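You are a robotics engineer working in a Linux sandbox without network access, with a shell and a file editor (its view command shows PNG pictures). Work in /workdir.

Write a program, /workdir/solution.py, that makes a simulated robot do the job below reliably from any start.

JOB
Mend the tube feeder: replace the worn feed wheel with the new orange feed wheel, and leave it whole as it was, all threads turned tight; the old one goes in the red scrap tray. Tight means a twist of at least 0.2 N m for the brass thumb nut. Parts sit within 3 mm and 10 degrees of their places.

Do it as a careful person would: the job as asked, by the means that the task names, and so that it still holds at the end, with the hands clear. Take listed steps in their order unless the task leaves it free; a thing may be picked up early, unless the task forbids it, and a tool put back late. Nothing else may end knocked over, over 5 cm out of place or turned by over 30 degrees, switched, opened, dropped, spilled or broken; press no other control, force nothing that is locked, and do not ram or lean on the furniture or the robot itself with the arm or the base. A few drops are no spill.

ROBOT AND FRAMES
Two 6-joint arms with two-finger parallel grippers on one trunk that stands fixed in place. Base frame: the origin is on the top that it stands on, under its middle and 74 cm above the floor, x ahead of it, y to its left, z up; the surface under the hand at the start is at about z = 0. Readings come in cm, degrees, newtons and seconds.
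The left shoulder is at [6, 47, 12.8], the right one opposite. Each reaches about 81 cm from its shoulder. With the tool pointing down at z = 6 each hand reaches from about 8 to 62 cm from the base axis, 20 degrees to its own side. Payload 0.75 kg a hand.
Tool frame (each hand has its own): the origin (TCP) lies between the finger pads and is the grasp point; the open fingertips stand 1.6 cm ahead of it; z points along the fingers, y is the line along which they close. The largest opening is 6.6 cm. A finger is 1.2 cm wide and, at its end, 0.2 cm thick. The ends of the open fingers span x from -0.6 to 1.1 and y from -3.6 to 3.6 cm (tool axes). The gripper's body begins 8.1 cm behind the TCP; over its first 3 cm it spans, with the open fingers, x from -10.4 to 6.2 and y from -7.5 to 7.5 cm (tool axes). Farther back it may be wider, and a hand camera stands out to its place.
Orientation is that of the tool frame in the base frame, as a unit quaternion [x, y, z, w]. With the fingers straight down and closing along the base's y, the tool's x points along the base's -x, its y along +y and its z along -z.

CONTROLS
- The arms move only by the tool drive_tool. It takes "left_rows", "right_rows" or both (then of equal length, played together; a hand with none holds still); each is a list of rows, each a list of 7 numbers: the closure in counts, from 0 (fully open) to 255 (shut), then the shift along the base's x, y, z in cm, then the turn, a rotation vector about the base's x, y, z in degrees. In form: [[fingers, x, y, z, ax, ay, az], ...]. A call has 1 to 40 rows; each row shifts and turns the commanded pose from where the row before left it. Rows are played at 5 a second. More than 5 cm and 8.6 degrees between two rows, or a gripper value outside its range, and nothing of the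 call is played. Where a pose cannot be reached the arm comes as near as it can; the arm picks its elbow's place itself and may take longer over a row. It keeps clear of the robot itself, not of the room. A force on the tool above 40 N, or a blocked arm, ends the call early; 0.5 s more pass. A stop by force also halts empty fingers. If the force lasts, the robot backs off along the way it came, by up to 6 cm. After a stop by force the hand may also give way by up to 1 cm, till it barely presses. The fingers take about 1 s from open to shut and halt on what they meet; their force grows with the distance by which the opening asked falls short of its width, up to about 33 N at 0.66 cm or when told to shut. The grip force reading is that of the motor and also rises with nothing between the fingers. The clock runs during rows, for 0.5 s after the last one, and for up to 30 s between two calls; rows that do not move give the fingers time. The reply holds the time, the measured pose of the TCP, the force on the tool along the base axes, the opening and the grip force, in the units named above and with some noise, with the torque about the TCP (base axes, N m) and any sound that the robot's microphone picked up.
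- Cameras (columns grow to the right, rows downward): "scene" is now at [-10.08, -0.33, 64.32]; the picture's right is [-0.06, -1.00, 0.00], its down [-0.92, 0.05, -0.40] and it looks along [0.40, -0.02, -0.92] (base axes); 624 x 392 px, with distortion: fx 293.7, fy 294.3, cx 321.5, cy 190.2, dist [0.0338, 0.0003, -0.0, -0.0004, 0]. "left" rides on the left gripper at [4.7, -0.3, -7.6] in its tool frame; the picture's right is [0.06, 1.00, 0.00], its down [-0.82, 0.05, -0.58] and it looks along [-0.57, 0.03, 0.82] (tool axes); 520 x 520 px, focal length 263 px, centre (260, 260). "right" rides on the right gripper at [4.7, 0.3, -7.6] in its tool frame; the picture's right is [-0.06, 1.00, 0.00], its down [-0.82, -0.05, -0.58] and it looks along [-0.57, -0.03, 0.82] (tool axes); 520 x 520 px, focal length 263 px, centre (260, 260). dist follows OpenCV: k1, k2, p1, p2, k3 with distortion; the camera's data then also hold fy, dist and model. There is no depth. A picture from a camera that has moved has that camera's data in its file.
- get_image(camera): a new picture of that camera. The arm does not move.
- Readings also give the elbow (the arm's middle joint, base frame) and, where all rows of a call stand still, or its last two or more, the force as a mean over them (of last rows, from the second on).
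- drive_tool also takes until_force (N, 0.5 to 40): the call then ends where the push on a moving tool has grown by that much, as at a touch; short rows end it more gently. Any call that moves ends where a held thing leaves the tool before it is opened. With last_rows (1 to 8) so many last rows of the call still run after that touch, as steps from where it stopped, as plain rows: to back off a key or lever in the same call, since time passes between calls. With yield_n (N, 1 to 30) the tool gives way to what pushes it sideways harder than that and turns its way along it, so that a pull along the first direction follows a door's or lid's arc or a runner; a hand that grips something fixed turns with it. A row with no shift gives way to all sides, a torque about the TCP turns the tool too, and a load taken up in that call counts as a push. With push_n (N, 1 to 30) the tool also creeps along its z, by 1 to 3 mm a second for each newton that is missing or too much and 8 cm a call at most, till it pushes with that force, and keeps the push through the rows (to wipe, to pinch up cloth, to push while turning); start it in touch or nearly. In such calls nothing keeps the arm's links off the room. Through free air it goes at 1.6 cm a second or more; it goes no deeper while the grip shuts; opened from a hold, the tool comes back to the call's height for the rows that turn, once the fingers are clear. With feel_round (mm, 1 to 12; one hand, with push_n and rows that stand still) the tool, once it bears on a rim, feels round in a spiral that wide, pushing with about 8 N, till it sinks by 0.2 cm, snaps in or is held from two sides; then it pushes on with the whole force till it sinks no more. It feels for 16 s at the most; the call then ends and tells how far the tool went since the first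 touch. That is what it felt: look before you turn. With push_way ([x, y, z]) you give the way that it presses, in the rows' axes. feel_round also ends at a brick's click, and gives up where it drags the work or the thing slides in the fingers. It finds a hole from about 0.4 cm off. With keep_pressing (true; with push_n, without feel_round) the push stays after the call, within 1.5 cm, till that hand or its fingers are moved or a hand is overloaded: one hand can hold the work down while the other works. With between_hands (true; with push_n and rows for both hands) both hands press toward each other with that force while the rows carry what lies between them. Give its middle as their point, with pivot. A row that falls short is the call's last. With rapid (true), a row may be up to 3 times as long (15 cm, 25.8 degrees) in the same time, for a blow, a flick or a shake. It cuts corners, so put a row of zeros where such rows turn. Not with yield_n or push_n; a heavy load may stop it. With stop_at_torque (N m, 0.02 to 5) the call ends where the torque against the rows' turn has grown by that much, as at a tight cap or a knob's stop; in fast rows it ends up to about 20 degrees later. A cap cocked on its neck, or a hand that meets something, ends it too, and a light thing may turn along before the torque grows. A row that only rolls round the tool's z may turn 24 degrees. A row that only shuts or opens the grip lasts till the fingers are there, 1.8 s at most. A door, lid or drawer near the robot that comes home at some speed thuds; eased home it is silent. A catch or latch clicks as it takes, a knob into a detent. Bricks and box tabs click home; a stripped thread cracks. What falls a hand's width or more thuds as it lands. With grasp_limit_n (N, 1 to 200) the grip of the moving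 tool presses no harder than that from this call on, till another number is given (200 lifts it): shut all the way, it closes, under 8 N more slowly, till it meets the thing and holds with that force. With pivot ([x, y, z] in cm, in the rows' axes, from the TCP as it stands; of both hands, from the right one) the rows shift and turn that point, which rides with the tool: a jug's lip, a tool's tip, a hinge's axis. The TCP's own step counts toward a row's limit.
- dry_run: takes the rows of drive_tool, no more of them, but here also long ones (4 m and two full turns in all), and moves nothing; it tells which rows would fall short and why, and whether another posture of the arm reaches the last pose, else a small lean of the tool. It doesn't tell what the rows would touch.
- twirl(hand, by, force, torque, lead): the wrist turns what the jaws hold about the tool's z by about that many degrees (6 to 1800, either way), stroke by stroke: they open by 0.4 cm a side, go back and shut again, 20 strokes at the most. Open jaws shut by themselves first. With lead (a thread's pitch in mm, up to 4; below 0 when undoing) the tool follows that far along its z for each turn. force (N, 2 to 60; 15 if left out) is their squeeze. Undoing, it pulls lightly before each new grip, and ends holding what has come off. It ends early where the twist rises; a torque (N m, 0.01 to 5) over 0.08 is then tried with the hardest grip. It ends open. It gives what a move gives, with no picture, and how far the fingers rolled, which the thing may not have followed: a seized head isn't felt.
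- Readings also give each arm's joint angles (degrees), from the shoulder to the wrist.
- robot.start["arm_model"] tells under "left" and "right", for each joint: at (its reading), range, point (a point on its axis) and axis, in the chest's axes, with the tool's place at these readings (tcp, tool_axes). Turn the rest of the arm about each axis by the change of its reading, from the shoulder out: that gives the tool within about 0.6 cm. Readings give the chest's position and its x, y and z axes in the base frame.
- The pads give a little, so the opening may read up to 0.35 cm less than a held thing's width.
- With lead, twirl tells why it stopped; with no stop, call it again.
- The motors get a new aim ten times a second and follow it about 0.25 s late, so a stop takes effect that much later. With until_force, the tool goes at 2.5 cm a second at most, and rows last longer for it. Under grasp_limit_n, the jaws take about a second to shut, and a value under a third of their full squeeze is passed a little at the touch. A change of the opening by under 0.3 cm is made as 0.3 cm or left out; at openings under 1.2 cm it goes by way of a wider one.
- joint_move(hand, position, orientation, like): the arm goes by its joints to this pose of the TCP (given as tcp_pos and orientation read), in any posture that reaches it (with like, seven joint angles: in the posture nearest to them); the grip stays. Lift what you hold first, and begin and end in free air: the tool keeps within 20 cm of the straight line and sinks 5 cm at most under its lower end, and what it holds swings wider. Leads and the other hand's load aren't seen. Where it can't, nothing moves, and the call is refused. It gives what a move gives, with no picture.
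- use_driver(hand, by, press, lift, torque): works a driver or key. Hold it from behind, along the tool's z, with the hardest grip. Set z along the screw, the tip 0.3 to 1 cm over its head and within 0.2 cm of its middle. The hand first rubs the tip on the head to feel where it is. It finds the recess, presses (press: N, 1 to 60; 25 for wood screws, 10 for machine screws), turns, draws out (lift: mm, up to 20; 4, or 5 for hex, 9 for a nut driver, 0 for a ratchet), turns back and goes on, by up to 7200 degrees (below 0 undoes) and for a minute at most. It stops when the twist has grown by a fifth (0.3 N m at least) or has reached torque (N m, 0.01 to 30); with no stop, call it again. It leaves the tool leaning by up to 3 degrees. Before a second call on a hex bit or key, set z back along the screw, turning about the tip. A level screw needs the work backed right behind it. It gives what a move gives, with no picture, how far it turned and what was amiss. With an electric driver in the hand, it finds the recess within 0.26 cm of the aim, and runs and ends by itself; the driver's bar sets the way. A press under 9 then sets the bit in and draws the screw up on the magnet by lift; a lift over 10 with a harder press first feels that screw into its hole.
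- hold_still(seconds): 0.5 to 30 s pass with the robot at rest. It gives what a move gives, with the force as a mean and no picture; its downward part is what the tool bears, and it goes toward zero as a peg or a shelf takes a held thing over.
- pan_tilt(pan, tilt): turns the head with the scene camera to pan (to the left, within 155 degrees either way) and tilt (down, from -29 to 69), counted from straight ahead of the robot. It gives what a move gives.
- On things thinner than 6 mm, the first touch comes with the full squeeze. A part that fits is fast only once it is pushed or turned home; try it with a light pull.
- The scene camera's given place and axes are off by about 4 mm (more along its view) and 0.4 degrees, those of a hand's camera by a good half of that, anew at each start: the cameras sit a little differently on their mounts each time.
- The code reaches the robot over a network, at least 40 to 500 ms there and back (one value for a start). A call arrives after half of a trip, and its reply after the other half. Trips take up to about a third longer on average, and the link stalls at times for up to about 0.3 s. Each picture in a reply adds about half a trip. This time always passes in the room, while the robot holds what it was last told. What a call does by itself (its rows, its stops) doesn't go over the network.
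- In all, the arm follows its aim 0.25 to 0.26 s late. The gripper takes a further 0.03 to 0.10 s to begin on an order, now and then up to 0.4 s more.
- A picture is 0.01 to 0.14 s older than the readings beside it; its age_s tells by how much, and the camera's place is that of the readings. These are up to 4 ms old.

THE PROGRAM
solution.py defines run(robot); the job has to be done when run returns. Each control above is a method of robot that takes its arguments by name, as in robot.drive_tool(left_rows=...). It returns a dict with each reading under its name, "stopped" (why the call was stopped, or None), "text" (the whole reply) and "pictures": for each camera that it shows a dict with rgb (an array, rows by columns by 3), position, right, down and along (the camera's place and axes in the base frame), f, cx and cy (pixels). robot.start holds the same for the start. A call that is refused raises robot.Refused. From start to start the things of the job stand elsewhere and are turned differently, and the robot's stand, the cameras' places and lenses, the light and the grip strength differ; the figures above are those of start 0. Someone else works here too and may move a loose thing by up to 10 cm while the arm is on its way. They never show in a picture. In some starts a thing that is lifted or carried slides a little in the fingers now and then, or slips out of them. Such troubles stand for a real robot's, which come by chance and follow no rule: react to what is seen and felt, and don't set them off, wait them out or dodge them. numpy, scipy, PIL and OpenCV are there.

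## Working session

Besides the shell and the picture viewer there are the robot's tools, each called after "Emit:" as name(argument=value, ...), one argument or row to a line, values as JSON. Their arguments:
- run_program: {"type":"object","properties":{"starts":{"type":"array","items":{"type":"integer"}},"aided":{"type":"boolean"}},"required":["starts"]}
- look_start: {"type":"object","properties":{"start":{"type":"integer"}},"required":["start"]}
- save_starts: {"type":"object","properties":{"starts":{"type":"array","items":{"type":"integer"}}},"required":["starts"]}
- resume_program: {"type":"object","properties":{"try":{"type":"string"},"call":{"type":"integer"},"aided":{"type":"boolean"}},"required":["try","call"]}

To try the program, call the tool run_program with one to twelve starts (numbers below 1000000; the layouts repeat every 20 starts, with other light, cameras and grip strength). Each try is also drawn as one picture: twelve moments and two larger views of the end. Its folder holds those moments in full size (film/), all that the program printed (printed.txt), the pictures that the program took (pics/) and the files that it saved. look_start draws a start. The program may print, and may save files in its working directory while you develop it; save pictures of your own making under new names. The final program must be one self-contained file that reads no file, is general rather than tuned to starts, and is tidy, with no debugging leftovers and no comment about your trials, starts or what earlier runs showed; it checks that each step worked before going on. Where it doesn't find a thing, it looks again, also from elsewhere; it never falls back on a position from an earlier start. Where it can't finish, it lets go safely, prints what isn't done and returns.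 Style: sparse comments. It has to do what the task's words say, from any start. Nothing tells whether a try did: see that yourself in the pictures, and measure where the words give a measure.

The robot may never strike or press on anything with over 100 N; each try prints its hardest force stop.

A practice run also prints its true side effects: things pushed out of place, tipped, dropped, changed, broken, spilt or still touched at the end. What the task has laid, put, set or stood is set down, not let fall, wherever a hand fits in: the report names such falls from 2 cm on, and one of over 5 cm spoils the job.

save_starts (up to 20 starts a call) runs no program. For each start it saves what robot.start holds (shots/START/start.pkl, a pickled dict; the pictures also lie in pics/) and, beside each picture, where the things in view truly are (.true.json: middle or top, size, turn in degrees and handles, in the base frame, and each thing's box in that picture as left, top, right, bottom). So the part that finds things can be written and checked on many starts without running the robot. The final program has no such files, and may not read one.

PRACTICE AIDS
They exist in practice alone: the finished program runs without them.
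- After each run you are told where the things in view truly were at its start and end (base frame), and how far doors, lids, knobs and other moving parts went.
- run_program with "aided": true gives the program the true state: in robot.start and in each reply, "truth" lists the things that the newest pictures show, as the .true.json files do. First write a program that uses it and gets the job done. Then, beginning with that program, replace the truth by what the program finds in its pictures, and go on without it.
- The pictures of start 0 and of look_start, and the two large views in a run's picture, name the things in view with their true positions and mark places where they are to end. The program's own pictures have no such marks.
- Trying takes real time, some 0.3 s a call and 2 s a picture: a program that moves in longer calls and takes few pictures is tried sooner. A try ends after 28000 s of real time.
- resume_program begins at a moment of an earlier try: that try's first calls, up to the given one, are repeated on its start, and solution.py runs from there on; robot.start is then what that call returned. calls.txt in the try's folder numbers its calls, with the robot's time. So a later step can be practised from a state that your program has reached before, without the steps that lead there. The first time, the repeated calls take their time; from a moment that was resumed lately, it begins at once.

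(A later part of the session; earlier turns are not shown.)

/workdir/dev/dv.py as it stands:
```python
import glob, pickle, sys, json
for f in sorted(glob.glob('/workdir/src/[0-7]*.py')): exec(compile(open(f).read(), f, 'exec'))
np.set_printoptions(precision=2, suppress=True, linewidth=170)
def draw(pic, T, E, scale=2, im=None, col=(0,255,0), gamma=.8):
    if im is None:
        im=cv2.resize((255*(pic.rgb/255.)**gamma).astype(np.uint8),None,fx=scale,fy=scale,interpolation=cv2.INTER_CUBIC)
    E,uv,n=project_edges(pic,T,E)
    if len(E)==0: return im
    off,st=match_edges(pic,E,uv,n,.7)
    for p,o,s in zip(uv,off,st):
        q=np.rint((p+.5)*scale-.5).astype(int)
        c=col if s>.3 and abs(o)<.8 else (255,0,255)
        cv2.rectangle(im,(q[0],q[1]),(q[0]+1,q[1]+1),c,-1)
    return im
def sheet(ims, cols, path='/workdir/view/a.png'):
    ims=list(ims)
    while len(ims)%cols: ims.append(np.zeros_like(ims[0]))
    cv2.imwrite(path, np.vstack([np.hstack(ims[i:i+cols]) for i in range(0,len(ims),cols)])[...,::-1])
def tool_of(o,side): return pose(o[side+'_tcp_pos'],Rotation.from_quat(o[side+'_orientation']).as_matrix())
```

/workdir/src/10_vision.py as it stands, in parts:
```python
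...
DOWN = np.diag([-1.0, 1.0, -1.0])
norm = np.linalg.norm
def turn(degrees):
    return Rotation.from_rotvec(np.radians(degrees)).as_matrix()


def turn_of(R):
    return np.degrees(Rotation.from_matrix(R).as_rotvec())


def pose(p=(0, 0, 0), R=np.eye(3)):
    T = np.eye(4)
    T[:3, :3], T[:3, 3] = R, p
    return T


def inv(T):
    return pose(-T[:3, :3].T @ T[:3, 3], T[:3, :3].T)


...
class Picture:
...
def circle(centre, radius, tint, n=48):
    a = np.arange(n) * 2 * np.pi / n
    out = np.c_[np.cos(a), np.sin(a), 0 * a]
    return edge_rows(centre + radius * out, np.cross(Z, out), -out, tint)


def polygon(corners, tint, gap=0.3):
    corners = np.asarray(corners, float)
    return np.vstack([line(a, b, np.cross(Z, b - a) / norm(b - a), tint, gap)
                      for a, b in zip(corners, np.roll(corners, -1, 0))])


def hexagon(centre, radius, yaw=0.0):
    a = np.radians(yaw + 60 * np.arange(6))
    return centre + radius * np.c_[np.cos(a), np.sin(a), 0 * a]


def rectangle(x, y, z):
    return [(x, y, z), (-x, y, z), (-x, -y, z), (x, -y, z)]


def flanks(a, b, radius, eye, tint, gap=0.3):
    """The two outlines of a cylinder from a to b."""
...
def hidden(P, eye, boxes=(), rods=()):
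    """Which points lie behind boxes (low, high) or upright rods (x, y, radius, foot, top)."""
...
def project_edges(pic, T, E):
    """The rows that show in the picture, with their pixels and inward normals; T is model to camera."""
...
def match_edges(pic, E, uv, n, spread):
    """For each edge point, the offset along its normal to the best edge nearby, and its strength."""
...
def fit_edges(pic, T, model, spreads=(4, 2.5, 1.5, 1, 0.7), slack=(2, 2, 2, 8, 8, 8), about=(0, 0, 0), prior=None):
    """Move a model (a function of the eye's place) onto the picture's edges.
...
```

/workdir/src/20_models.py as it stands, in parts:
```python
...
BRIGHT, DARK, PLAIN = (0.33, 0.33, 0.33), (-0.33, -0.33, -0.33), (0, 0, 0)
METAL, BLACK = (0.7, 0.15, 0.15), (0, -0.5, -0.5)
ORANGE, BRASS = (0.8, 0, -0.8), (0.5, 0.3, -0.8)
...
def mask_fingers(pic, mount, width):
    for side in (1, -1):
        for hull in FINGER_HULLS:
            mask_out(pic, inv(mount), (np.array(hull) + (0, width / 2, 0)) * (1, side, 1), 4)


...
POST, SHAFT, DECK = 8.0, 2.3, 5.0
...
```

View /workdir/view/a.png

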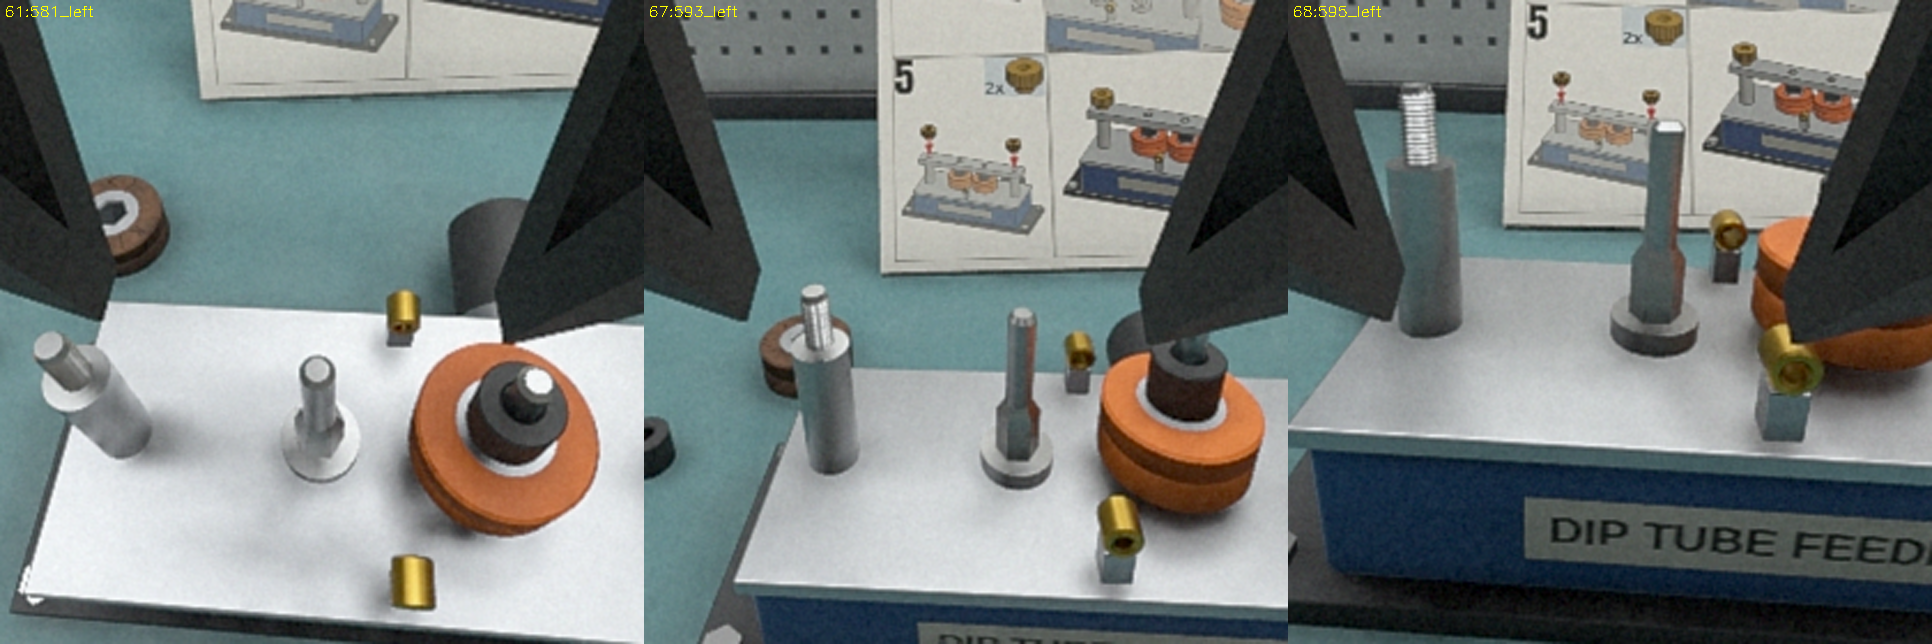

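```bash
cd /workdir; cat >> src/20_models.py <<'EOF'


def drum(eye, radius, foot, top, tint, rim=None, n=48):
    """The outline of a cylinder along z and the rim of the end that faces the eye."""
    rows = [flanks(foot * Z, top * Z, radius, eye, tint, 0.15)]
    for z, facing in ((top, eye[2] > top), (foot, eye[2] < foot)):
        E = circle(z * Z, rim or radius, tint, n)
        near = ((eye - E[:, :3]) * E[:, 6:9]).sum(1) < 0
        if facing:
            E[near, 9:] = 0
        rows.append(E if facing else E[near])
    return np.vstack(rows)


def nut_edges(eye):
    E = [drum(eye, 1.39, -0.3, 1.0, BRASS, 1.36), drum(eye, 0.75, -1.0, -0.3, BRASS, n=24)]
    if abs(eye[2]) > 1:
        E.append(circle(np.sign(eye[2]) * Z, 0.493, DARK, 24))
    E = np.vstack(E)
    return E[~hidden(E[:, :3], eye, rods=[(0, 0, 1.35, -0.3, 1.0), (0, 0, 0.75, -1.0, -0.2)])]


def spacer_edges(eye):
    E = [drum(eye, 1.0, -0.8, 0.8, DARK, 0.98, 40)]
    if abs(eye[2]) > 0.8:
        E.append(circle(np.sign(eye[2]) * 0.8 * Z, 0.5, PLAIN, 20))
    return np.vstack(E)


def wheel_edges(eye, tint=ORANGE, bore=True):
    face = np.sign(eye[2]) * Z
    E = [drum(eye, 2.2, -1.0, 1.0, tint, 2.18, 64)]
    if abs(eye[2]) > 1:
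        E.append(circle(face, 1.2, (0, 0.3, 0.7), 40))
        if bore:
            E.append(polygon(hexagon(face, 0.77, 30), DARK, 0.12))
    return np.vstack(E)


def worn_edges(eye):
    return wheel_edges(eye, BLACK, False)


def bridge_edges(eye):
    corners = np.array(rectangle(1.38, 9.48, 0.5))
    rows = [polygon(corners, PLAIN, 0.25)] + [circle((0, y, 0.5), 0.55, PLAIN, 24) for y in (-POST, -SHAFT, SHAFT, POST)]
    return np.vstack(rows)
EOF
cat > dev/parts1.py <<'EOF'
from dv import *
from PIL import Image
run='/workdir/runs/007_start9'
log=pickle.load(open(run+'/log.pkl','rb')); mounts=dict(zip(('left','right'),pickle.load(open(run+'/arms.pkl','rb'))[:2]))
fs=[f for f in sorted(glob.glob(run+'/pics/*.png')) if '/000' not in f]; P=[]; last=None
for name,k,o,pics in log:
    if name=='get_image':
        side=k['camera']; pic=Picture(dict(pics[side],rgb=np.array(Image.open(fs[len(P)])))); w=last[side+'_gripper_width']; mask_fingers(pic,mounts[side],w); P.append((pic,side,w,o['truth']))
    else: last=o
ims=[]
for idx,model,z,yaw in (((8,9,10,11),nut_edges,1.4,0),((20,21,22,23),nut_edges,1.4,0),((28,29,30,31,32,33,34,35),bridge_edges,1.15,90),((41,42,43,44,45),spacer_edges,1.1,0),((51,52,53,54,55,56,57),wheel_edges,1.2,90)):
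    for i in idx:
        pic,side,w,tr=P[i]; C=mounts[side]
        m=model if model!=wheel_edges else (lambda e:wheel_edges(e,BLACK))
        T0=inv(C)@pose((0,0,z),DOWN@turn(yaw*Z))
        T,sh,n=fit_edges(pic,T0,m,slack=(.4,.4,.4,4,4,10)); H=C@T
        E,uv,nn=project_edges(pic,T,m(inv(T)[:3,3])); off,st=match_edges(pic,E,uv,nn,.8); r=np.round(norm(E[:,:2],axis=1),2); px=norm(T[:3,3])/263
        key=[(a,b,bool(c)) for a,b,c in zip(r if model!=bridge_edges else np.where(np.abs(E[:,0])>1,1.38,.55),np.where(np.abs(np.abs(E[:,2])-np.abs(E[:,2]).max())<1e-6,E[:,2],0).round(2),E[:,9:].any(1))]
        d={}
        for k,o_,s_ in zip(key,off,st):
            if s_>.2: d.setdefault((float(k[0]) if k[0]>.9 or k[0]<.6 else .7,float(k[1]),int(k[2])),[]).append(-o_*px)
        print(i,round(sh,2),int(n),H[:3,3],turn_of(H[:3,:3]@(C@T0)[:3,:3].T),{k:round(float(np.median(v)),2) for k,v in d.items() if len(v)>4})
        if i in (10,22,31,34,43,44,45,54): ims.append(draw(pic,T,m(inv(T)[:3,3]),2)[::-1,::-1][380:820,300:740])
sheet(ims,4)
EOF
cd dev; python3 parts1.py
```

```text
8 0.75 54 [ 0.01 -0.01  1.51] [ 0.48 -0.57 -0.  ] {(1.36, 1.0, 1): 0.0, (1.36, 1.0, 0): 0.0, (1.36, 0.0, 1): -0.01, (0.49, 1.0, 1): 0.01}
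9 0.77 56 [-0.02 -0.02  1.54] [ 0.55 -1.12 -0.  ] {(1.36, 1.0, 1): -0.0, (1.36, 1.0, 0): 0.0, (1.36, 0.0, 1): -0.0, (0.49, 1.0, 1): 0.01}
10 0.86 61 [0.02 0.01 1.47] [ 0.02 -0.7   0.  ] {(1.36, 1.0, 1): -0.0, (1.36, 1.0, 0): -0.0, (1.36, 0.0, 1): -0.04, (0.49, 1.0, 1): 0.01}
11 0.84 60 [0.04 0.01 1.45] [-0.06 -0.32  0.  ] {(1.36, 1.0, 1): -0.0, (1.36, 1.0, 0): 0.0, (1.36, 0.0, 1): -0.02, (0.49, 1.0, 1): 0.01}
20 0.68 50 [ 0.01 -0.03  1.57] [-0.02 -0.64 -0.  ] {(1.36, 1.0, 1): -0.0, (1.36, 1.0, 0): 0.0, (1.36, 0.0, 1): -0.01, (0.49, 1.0, 1): 0.01}
21 0.69 50 [ 0.03 -0.02  1.53] [ 0.13 -0.66 -0.  ] {(1.36, 1.0, 1): -0.0, (1.36, 1.0, 0): -0.0, (1.36, 0.0, 1): -0.02, (0.49, 1.0, 1): 0.03}
22 0.81 59 [ 0.06 -0.01  1.47] [ 0.04 -0.51  0.  ] {(1.36, 1.0, 1): -0.0, (1.36, 1.0, 0): -0.0, (1.36, 0.0, 1): -0.03, (0.49, 1.0, 1): 0.02}
23 0.8 58 [ 0.08 -0.01  1.44] [ 0.36 -0.08  0.  ] {(1.36, 1.0, 1): -0.0, (1.36, 1.0, 0): -0.0, (1.36, 0.0, 1): -0.01, (0.49, 1.0, 1): 0.01}
28 0.82 155 [-0.01  0.02  1.16] [-0.72 -0.02  0.14] {(1.38, 0.5, 0): 0.0, (0.55, 0.5, 0): -0.01}
29 0.75 143 [-0.01  0.02  1.16] [-0.32  0.    0.15] {(1.38, 0.5, 0): 0.0, (0.55, 0.5, 0): -0.01}
30 0.79 149 [ 0.02 -0.    1.04] [-0.23  0.6   0.02] {(1.38, 0.5, 0): 0.0, (0.55, 0.5, 0): -0.01}
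31 0.79 151 [-0.02  0.02  1.17] [-0.91 -0.12  0.17] {(1.38, 0.5, 0): -0.0, (0.55, 0.5, 0): -0.01}
32 0.78 149 [0.02 0.   1.05] [-0.57  0.51 -0.02] {(1.38, 0.5, 0): -0.0, (0.55, 0.5, 0): -0.01}
33 0.81 154 [-0.03 -0.01  1.18] [ 0.38 -0.05 -0.22] {(1.38, 0.5, 0): -0.01, (0.55, 0.5, 0): -0.01}
34 0.87 164 [-0.05  0.02  1.26] [-0.56 -0.43 -0.01] {(1.38, 0.5, 0): -0.01, (0.55, 0.5, 0): -0.01}
35 0.89 169 [-0.05  0.01  1.24] [-0.42 -0.29  0.02] {(1.38, 0.5, 0): -0.0, (0.55, 0.5, 0): -0.01}
41 0.39 21 [0.14 0.01 1.07] [ 0.51 -1.57  0.  ] {(0.98, -0.8, 1): 0.0, (0.5, 0.8, 0): 0.03}
42 0.4 21 [0.11 0.   1.15] [0.43 0.02 0.  ] {(0.98, 0.8, 1): 0.0, (0.98, -0.8, 1): 0.0, (0.5, 0.8, 0): 0.0}
43 0.49 27 [0.08 0.01 1.18] [ 0.82  0.79 -0.  ] {(0.98, 0.8, 1): -0.0, (0.98, -0.8, 1): -0.0, (0.5, 0.8, 0): -0.0}
44 0.66 36 [0.09 0.01 1.15] [ 0.66  1.2  -0.  ] {(0.98, 0.8, 1): -0.0, (0.98, -0.8, 1): 0.0, (0.5, 0.8, 0): 0.01}
45 0.69 38 [0.08 0.   1.19] [ 0.04  1.26 -0.  ] {(0.98, 0.8, 1): -0.0, (0.98, -0.8, 1): 0.0, (0.5, 0.8, 0): 0.0}
51 0.64 96 [-0.02  0.    1.12] [ 0.46 -0.91 -0.04] {(2.2, 0.0, 1): -0.01, (2.18, 1.0, 0): 0.05, (2.18, 1.0, 1): -0.07, (2.18, -1.0, 1): 0.0, (1.2, 1.0, 1): 0.0, (0.7, 1.0, 1): 0.0}
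52 0.65 98 [-0.02 -0.    1.11] [ 0.53 -1.03  0.14] {(2.2, 0.0, 1): -0.01, (2.18, 1.0, 0): 0.04, (2.18, 1.0, 1): -0.08, (2.18, -1.0, 1): 0.0, (1.2, 1.0, 1): -0.0, (0.7, 1.0, 1): 0.0}
53 0.71 107 [-0.02  0.    1.12] [ 0.44 -0.97 -0.02] {(2.2, 0.0, 1): -0.01, (2.18, 1.0, 0): 0.04, (2.18, 1.0, 1): -0.07, (2.18, -1.0, 1): 0.0, (1.2, 1.0, 1): 0.0, (0.7, 1.0, 1): 0.01}
54 0.71 106 [-0.02 -0.    1.12] [ 0.45 -1.02  0.28] {(2.2, 0.0, 1): -0.01, (2.18, 1.0, 0): 0.04, (2.18, 1.0, 1): -0.07, (2.18, -1.0, 1): 0.0, (1.2, 1.0, 1): -0.0, (0.7, 1.0, 1): 0.01}
55 0.67 101 [-0.07  0.01  1.28] [0.65 0.23 0.43] {(2.2, 0.0, 1): 0.0, (2.18, 1.0, 0): 0.07, (2.18, 1.0, 1): -0.01, (2.18, -1.0, 1): -0.01, (1.2, 1.0, 1): 0.03, (0.7, 1.0, 1): 0.02}
56 0.65 97 [-0.06  0.01  1.24] [ 0.54 -0.05  0.77] {(2.2, 0.0, 1): 0.06, (2.18, 1.0, 0): 0.08, (2.18, 1.0, 1): -0.03, (2.18, -1.0, 1): -0.0, (1.2, 1.0, 1): 0.03, (0.7, 1.0, 1): 0.02}
57 0.74 109 [-0.02  0.    1.12] [ 0.25 -0.7   0.16] {(2.2, 0.0, 1): -0.01, (2.18, 1.0, 0): 0.04, (2.18, 1.0, 1): -0.07, (2.18, -1.0, 1): -0.0, (1.2, 1.0, 1): 0.0, (0.7, 1.0, 1): 0.0}
```

View /workdir/view/a.png

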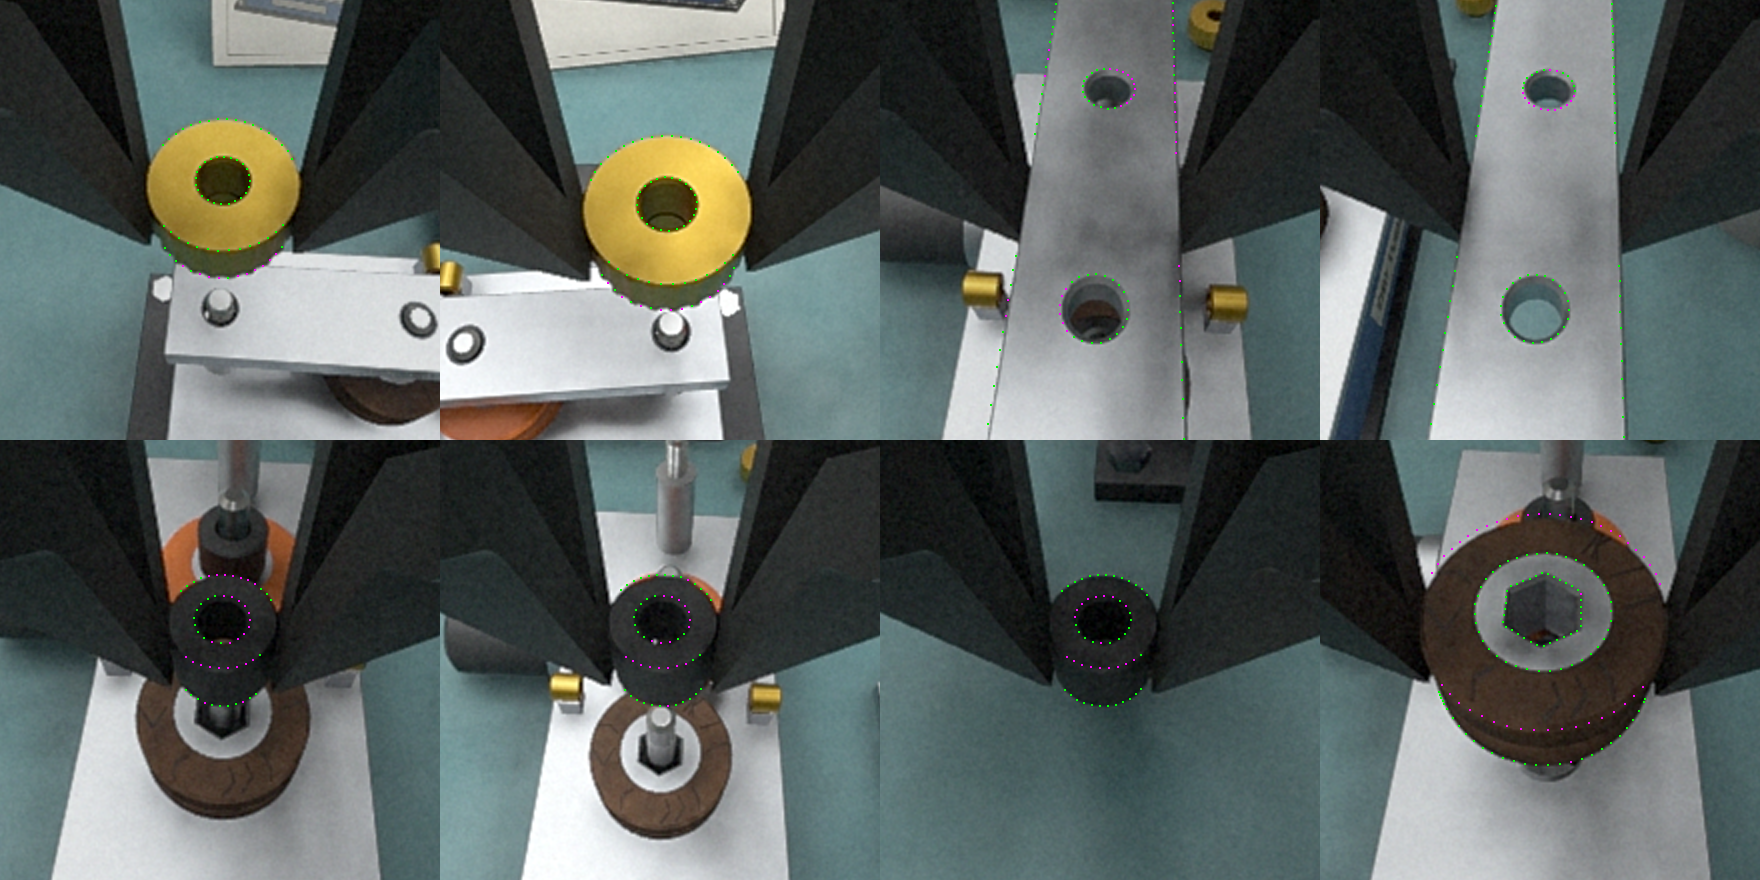

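```bash
cd /workdir && ls && cat build.sh && cat src/10_vision.py
```

```text
__pycache__
build.sh
dev
pics
runs
shots
solution.py
src
start0
view
#!/bin/bash
cd /workdir; cat src/[0-9]*.py "$@" > solution.py; python3 -m py_compile solution.py
import cv2
import numpy as np
from scipy.spatial.transform import Rotation

X, Y, Z = np.eye(3)
DOWN = np.diag([-1.0, 1.0, -1.0])
norm = np.linalg.norm


def turn(degrees):
    return Rotation.from_rotvec(np.radians(degrees)).as_matrix()


def turn_of(R):
    return np.degrees(Rotation.from_matrix(R).as_rotvec())


def pose(p=(0, 0, 0), R=np.eye(3)):
    T = np.eye(4)
    T[:3, :3], T[:3, 3] = R, p
    return T


def inv(T):
    return pose(-T[:3, :3].T @ T[:3, 3], T[:3, :3].T)


def apply(T, P):
    return np.asarray(P, float) @ T[:3, :3].T + T[:3, 3]


def wrap(angle, period=360.0):
    return (angle + period / 2) % period - period / 2


# ---------------------------------------------------------------- pictures and edge fitting

class Picture:
    def __init__(self, data):
        self.rgb = np.ascontiguousarray(data["rgb"][..., :3])
        self.soft = cv2.GaussianBlur(self.rgb.astype(np.float32), (0, 0), 0.7)
        self.f = np.array([data["f"], data.get("fy", data["f"])])
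        self.c = np.array([data["cx"], data["cy"]]) - 0.5
        self.k1 = data["dist"][0] if "dist" in data else 0.0
        u, _, v = np.linalg.svd(np.array([data["right"], data["down"], data["along"]]).T)
        self.given = pose(data["position"], u @ v)
        self.free = np.zeros(self.rgb.shape[:2], np.uint8)
        self.free[3:-3, 3:-3] = 1

    def pixels(self, Q):
        n = Q[..., :2] / np.maximum(Q[..., 2:], 0.3)
        return n * (1 + self.k1 * (n * n).sum(-1, keepdims=True)) * self.f + self.c

    def rays(self, uv):
        d = n = (np.asarray(uv, float) - self.c) / self.f
        for _ in range(4):
            n = d / (1 + self.k1 * (n * n).sum(-1, keepdims=True))
        return np.concatenate([n, np.ones_like(n[..., :1])], -1)

    def on_level(self, cam, uv, z):
        d = self.rays(uv) @ cam[:3, :3].T
        return cam[:3, 3] + d * (z - cam[2, 3]) / np.minimum(d[..., 2:], -1e-3)

    def shows(self, uv):
        h, w = self.free.shape
        u = np.clip(np.rint(uv[..., 0]), 0, w - 1).astype(int)
        v = np.clip(np.rint(uv[..., 1]), 0, h - 1).astype(int)
        return self.free[v, u] > 0

    def colours(self, uv):
        flat = uv.reshape(len(uv), -1, 2).astype(np.float32)
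        out = cv2.remap(self.soft, flat, None, cv2.INTER_LINEAR, borderMode=cv2.BORDER_REPLICATE)
        return out.reshape(uv.shape[:-1] + (3,))


def edge_rows(P, along, inward, tint):
    """One row an edge point: place, direction, the way into the face, the colour that grows that way."""
    P = np.atleast_2d(P)
    return np.hstack([np.broadcast_to(np.asarray(a, float), P.shape) for a in (P, along, inward, tint)])


def line(a, b, inward, tint, gap=0.3):
    a, b = np.asarray(a, float), np.asarray(b, float)
    n = max(1, int(norm(b - a) / gap))
    s = (np.arange(n)[:, None] + 0.5) / n
    return edge_rows(a + s * (b - a), (b - a) / norm(b - a), inward, tint)


def circle(centre, radius, tint, n=48):
    a = np.arange(n) * 2 * np.pi / n
    out = np.c_[np.cos(a), np.sin(a), 0 * a]
    return edge_rows(centre + radius * out, np.cross(Z, out), -out, tint)


def polygon(corners, tint, gap=0.3):
    corners = np.asarray(corners, float)
    return np.vstack([line(a, b, np.cross(Z, b - a) / norm(b - a), tint, gap)
                      for a, b in zip(corners, np.roll(corners, -1, 0))])


def hexagon(centre, radius, yaw=0.0):
    a = np.radians(yaw + 60 * np.arange(6))
    return centre + radius * np.c_[np.cos(a), np.sin(a), 0 * a]


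def rectangle(x, y, z):
    return [(x, y, z), (-x, y, z), (-x, -y, z), (x, -y, z)]


def flanks(a, b, radius, eye, tint, gap=0.3):
    """The two outlines of a cylinder from a to b."""
    a, b = np.asarray(a, float), np.asarray(b, float)
    axis = (b - a) / norm(b - a)
    v = eye - a - (eye - a) @ axis * axis
    c = min(radius / max(norm(v), 1e-6), 1.0)
    v = v / max(norm(v), 1e-6)
    outs = [c * v + s * np.sqrt(1 - c * c) * np.cross(axis, v) for s in (-1, 1)]
    return np.vstack([line(a + radius * o, b + radius * o, -o, tint, gap) for o in outs])


def hidden(P, eye, boxes=(), rods=()):
    """Which points lie behind boxes (low, high) or upright rods (x, y, radius, foot, top)."""
    d = eye - P
    d = d / norm(d, axis=1, keepdims=True)
    d[np.abs(d) < 1e-9] = 1e-9
    out = np.zeros(len(P), bool)
    for low, high in boxes:
        a, b = (np.add(low, 0.02) - P) / d, (np.subtract(high, 0.02) - P) / d
        out |= np.maximum(np.minimum(a, b).max(1), 0.03) < np.maximum(a, b).min(1)
    for x, y, radius, foot, top in rods:
        q = P[:, :2] - (x, y)
        a, b = (d[:, :2] ** 2).sum(1), (q * d[:, :2]).sum(1)
        root = np.sqrt(np.maximum(b * b - a * ((q * q).sum(1) - (radius - 0.02) ** 2), 0))
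        lo, hi = (foot + 0.02 - P[:, 2]) / d[:, 2], (top - 0.02 - P[:, 2]) / d[:, 2]
        enter = np.maximum(np.maximum((-b - root) / a, np.minimum(lo, hi)), 0.03)
        out |= enter < np.minimum((-b + root) / a, np.maximum(lo, hi))
    return out


def project_edges(pic, T, E):
    """The rows that show in the picture, with their pixels and inward normals; T is model to camera."""
    Q = apply(T, E[:, :3])
    uv = pic.pixels(Q)
    t = pic.pixels(apply(T, E[:, :3] + 0.01 * E[:, 3:6])) - uv
    w = pic.pixels(apply(T, E[:, :3] + 0.01 * E[:, 6:9])) - uv
    n = np.c_[-t[:, 1], t[:, 0]] / np.maximum(norm(t, axis=1, keepdims=True), 1e-9)
    n *= np.where((n * w).sum(1, keepdims=True) < 0, -1, 1)
    keep = (Q[:, 2] > 2) & pic.shows(uv)
    return E[keep], uv[keep], n[keep]


def edge_profiles(pic, E, uv, n, reach):
    s = np.arange(-reach - 2, reach + 3.0)
    t = np.c_[n[:, 1], -n[:, 0]]
    grid = uv[:, None, None] + s[:, None, None] * n[:, None, None] + np.array([-1.2, 0, 1.2])[:, None] * t[:, None, None]
    colour = pic.colours(grid).mean(2)
    slope = (colour[:, 2:] - colour[:, :-2]) / 2
    tinted = (slope * E[:, None, 9:]).sum(2)
    plain = ~E[:, 9:].any(1)
    tinted[plain] = norm(slope[plain], axis=2) / 1.73
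    return tinted


def match_edges(pic, E, uv, n, spread):
    """For each edge point, the offset along its normal to the best edge nearby, and its strength."""
    reach = int(2.5 * spread + 1.5)
    g = edge_profiles(pic, E, uv, n, reach)
    a, b, c = g[:, :-2], g[:, 1:-1], g[:, 2:]
    offset = np.arange(-reach, reach + 1) + np.clip((c - a) / np.maximum(2 * (2 * b - a - c), 1e-6), -0.5, 0.5)
    merit = np.where((b >= a) & (b >= c), np.maximum(b - 2, 0), 0) * np.exp(-0.5 * (offset / (1.5 * spread)) ** 2)
    i, k = np.arange(len(E)), merit.argmax(1)
    return offset[i, k], np.where(merit[i, k] > 0, np.minimum((b[i, k] - 2) / 8, 1), 0)


def fit_edges(pic, T, model, spreads=(4, 2.5, 1.5, 1, 0.7), slack=(2, 2, 2, 8, 8, 8), about=(0, 0, 0), prior=None):
    """Move a model (a function of the eye's place) onto the picture's edges.

    slack: how far it may shift (cm) and turn (degrees) from prior, in its own axes.
    Returns the model-to-camera pose, the share of edge points that fit, and their number.
    """
    centre = pose(about)
    prior = T if prior is None else prior
    stiff = np.diag(1 / np.square(slack))
    share, count = 0.0, 0
    for spread in spreads:
        E, uv, n = project_edges(pic, T, model(inv(T)[:3, 3]))
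        if len(E) < 8:
            return T, 0.0, 0
        offset, strength = match_edges(pic, E, uv, n, spread)
        goal = uv + n * offset[:, None]
        moves = [pose(0.01 * a) for a in np.eye(3)] + [centre @ pose(R=turn(0.01 * a)) @ inv(centre) for a in np.eye(3)]
        J = np.array([((pic.pixels(apply(T @ m, E[:, :3])) - uv) * n).sum(1) for m in moves]).T / 0.01
        for _ in range(3):
            r = ((goal - pic.pixels(apply(T, E[:, :3]))) * n).sum(1)
            w = 0.3 * strength / (1 + (r / spread) ** 2) ** 2 / spread ** 2
            D = inv(prior @ centre) @ T @ centre
            away = np.r_[D[:3, 3], turn_of(D[:3, :3])]
            step = np.linalg.solve(J.T @ (J * w[:, None]) + stiff, J.T @ (w * r) - stiff @ away)
            T = T @ centre @ pose(step[:3], turn(step[3:])) @ inv(centre)
        r = ((goal - pic.pixels(apply(T, E[:, :3]))) * n).sum(1)
        count = float((np.minimum(2 * strength, 1) * np.exp(-0.5 * (r / 0.8) ** 2)).sum())
        share = count / len(E)
    return T, share, count


def search_edges(pic, T, model, reach=44, rolls=(-9, -6, -3, 0, 3, 6, 9), scales=(0.94, 1, 1.06), keep=5):
    """Likely model-to-camera poses, from sliding the model's edges over the picture."""
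    small = cv2.resize(cv2.GaussianBlur(pic.soft, (0, 0), 1.0), None, fx=0.5, fy=0.5, interpolation=cv2.INTER_AREA)
    gx, gy = (cv2.Sobel(small, cv2.CV_32F, *d, scale=1 / 8) for d in ((1, 0), (0, 1)))
    free = cv2.resize(pic.free, small.shape[1::-1], interpolation=cv2.INTER_NEAREST)
    m = reach // 2
    maps = {}

    def response(tint, way):
        if (tint, way) not in maps:
            a = way * np.pi / 6
            along, across = ((gx * c + gy * s) @ np.float32(tint)
                             for c, s in ((np.cos(a), np.sin(a)), (-np.sin(a), np.cos(a))))
            g = np.clip((along - np.abs(across) - 1) / 8, 0, 1).astype(np.float32) * free
            g = cv2.GaussianBlur(cv2.dilate(g, np.ones((3, 3), np.uint8)), (0, 0), 0.8)
            maps[tint, way] = np.pad(g - cv2.blur(g, (21, 21)), 2 * m)
        return maps[tint, way]

    E = model(inv(T)[:3, 3])
    E = E[E[:, 9:].any(1)]
    E = project_edges(pic, T, E)[0]
    if len(E) < 8:
        return []
    middle = apply(T, E[:, :3]).mean(0)
    found = []
    for roll in rolls:
        for scale in scales:
            S = pose(middle * (scale - 1)) @ pose(R=turn(roll * middle / norm(middle))) @ T
            rows, uv, n = project_edges(pic, S, E)
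            total = np.zeros((2 * m + 1, 2 * m + 1), np.float32)
            ways = np.rint(np.arctan2(n[:, 1], n[:, 0]) * 6 / np.pi).astype(int) % 12
            for row, (u, v), way in zip(rows, np.rint((uv - 0.5) / 2).astype(int) + m, ways):
                total += response(tuple(row[9:]), way)[v:v + 2 * m + 1, u:u + 2 * m + 1]
            v, u = np.unravel_index(total.argmax(), total.shape)
            a, b = middle / norm(middle), pic.rays(pic.pixels(middle) + 2.0 * np.array([u - m, v - m]))
            found.append((total[v, u], pose(R=turn(np.degrees(np.cross(a, b / norm(b))))) @ S))
    return [S for _, S in sorted(found, key=lambda x: -x[0])[:keep]]
```

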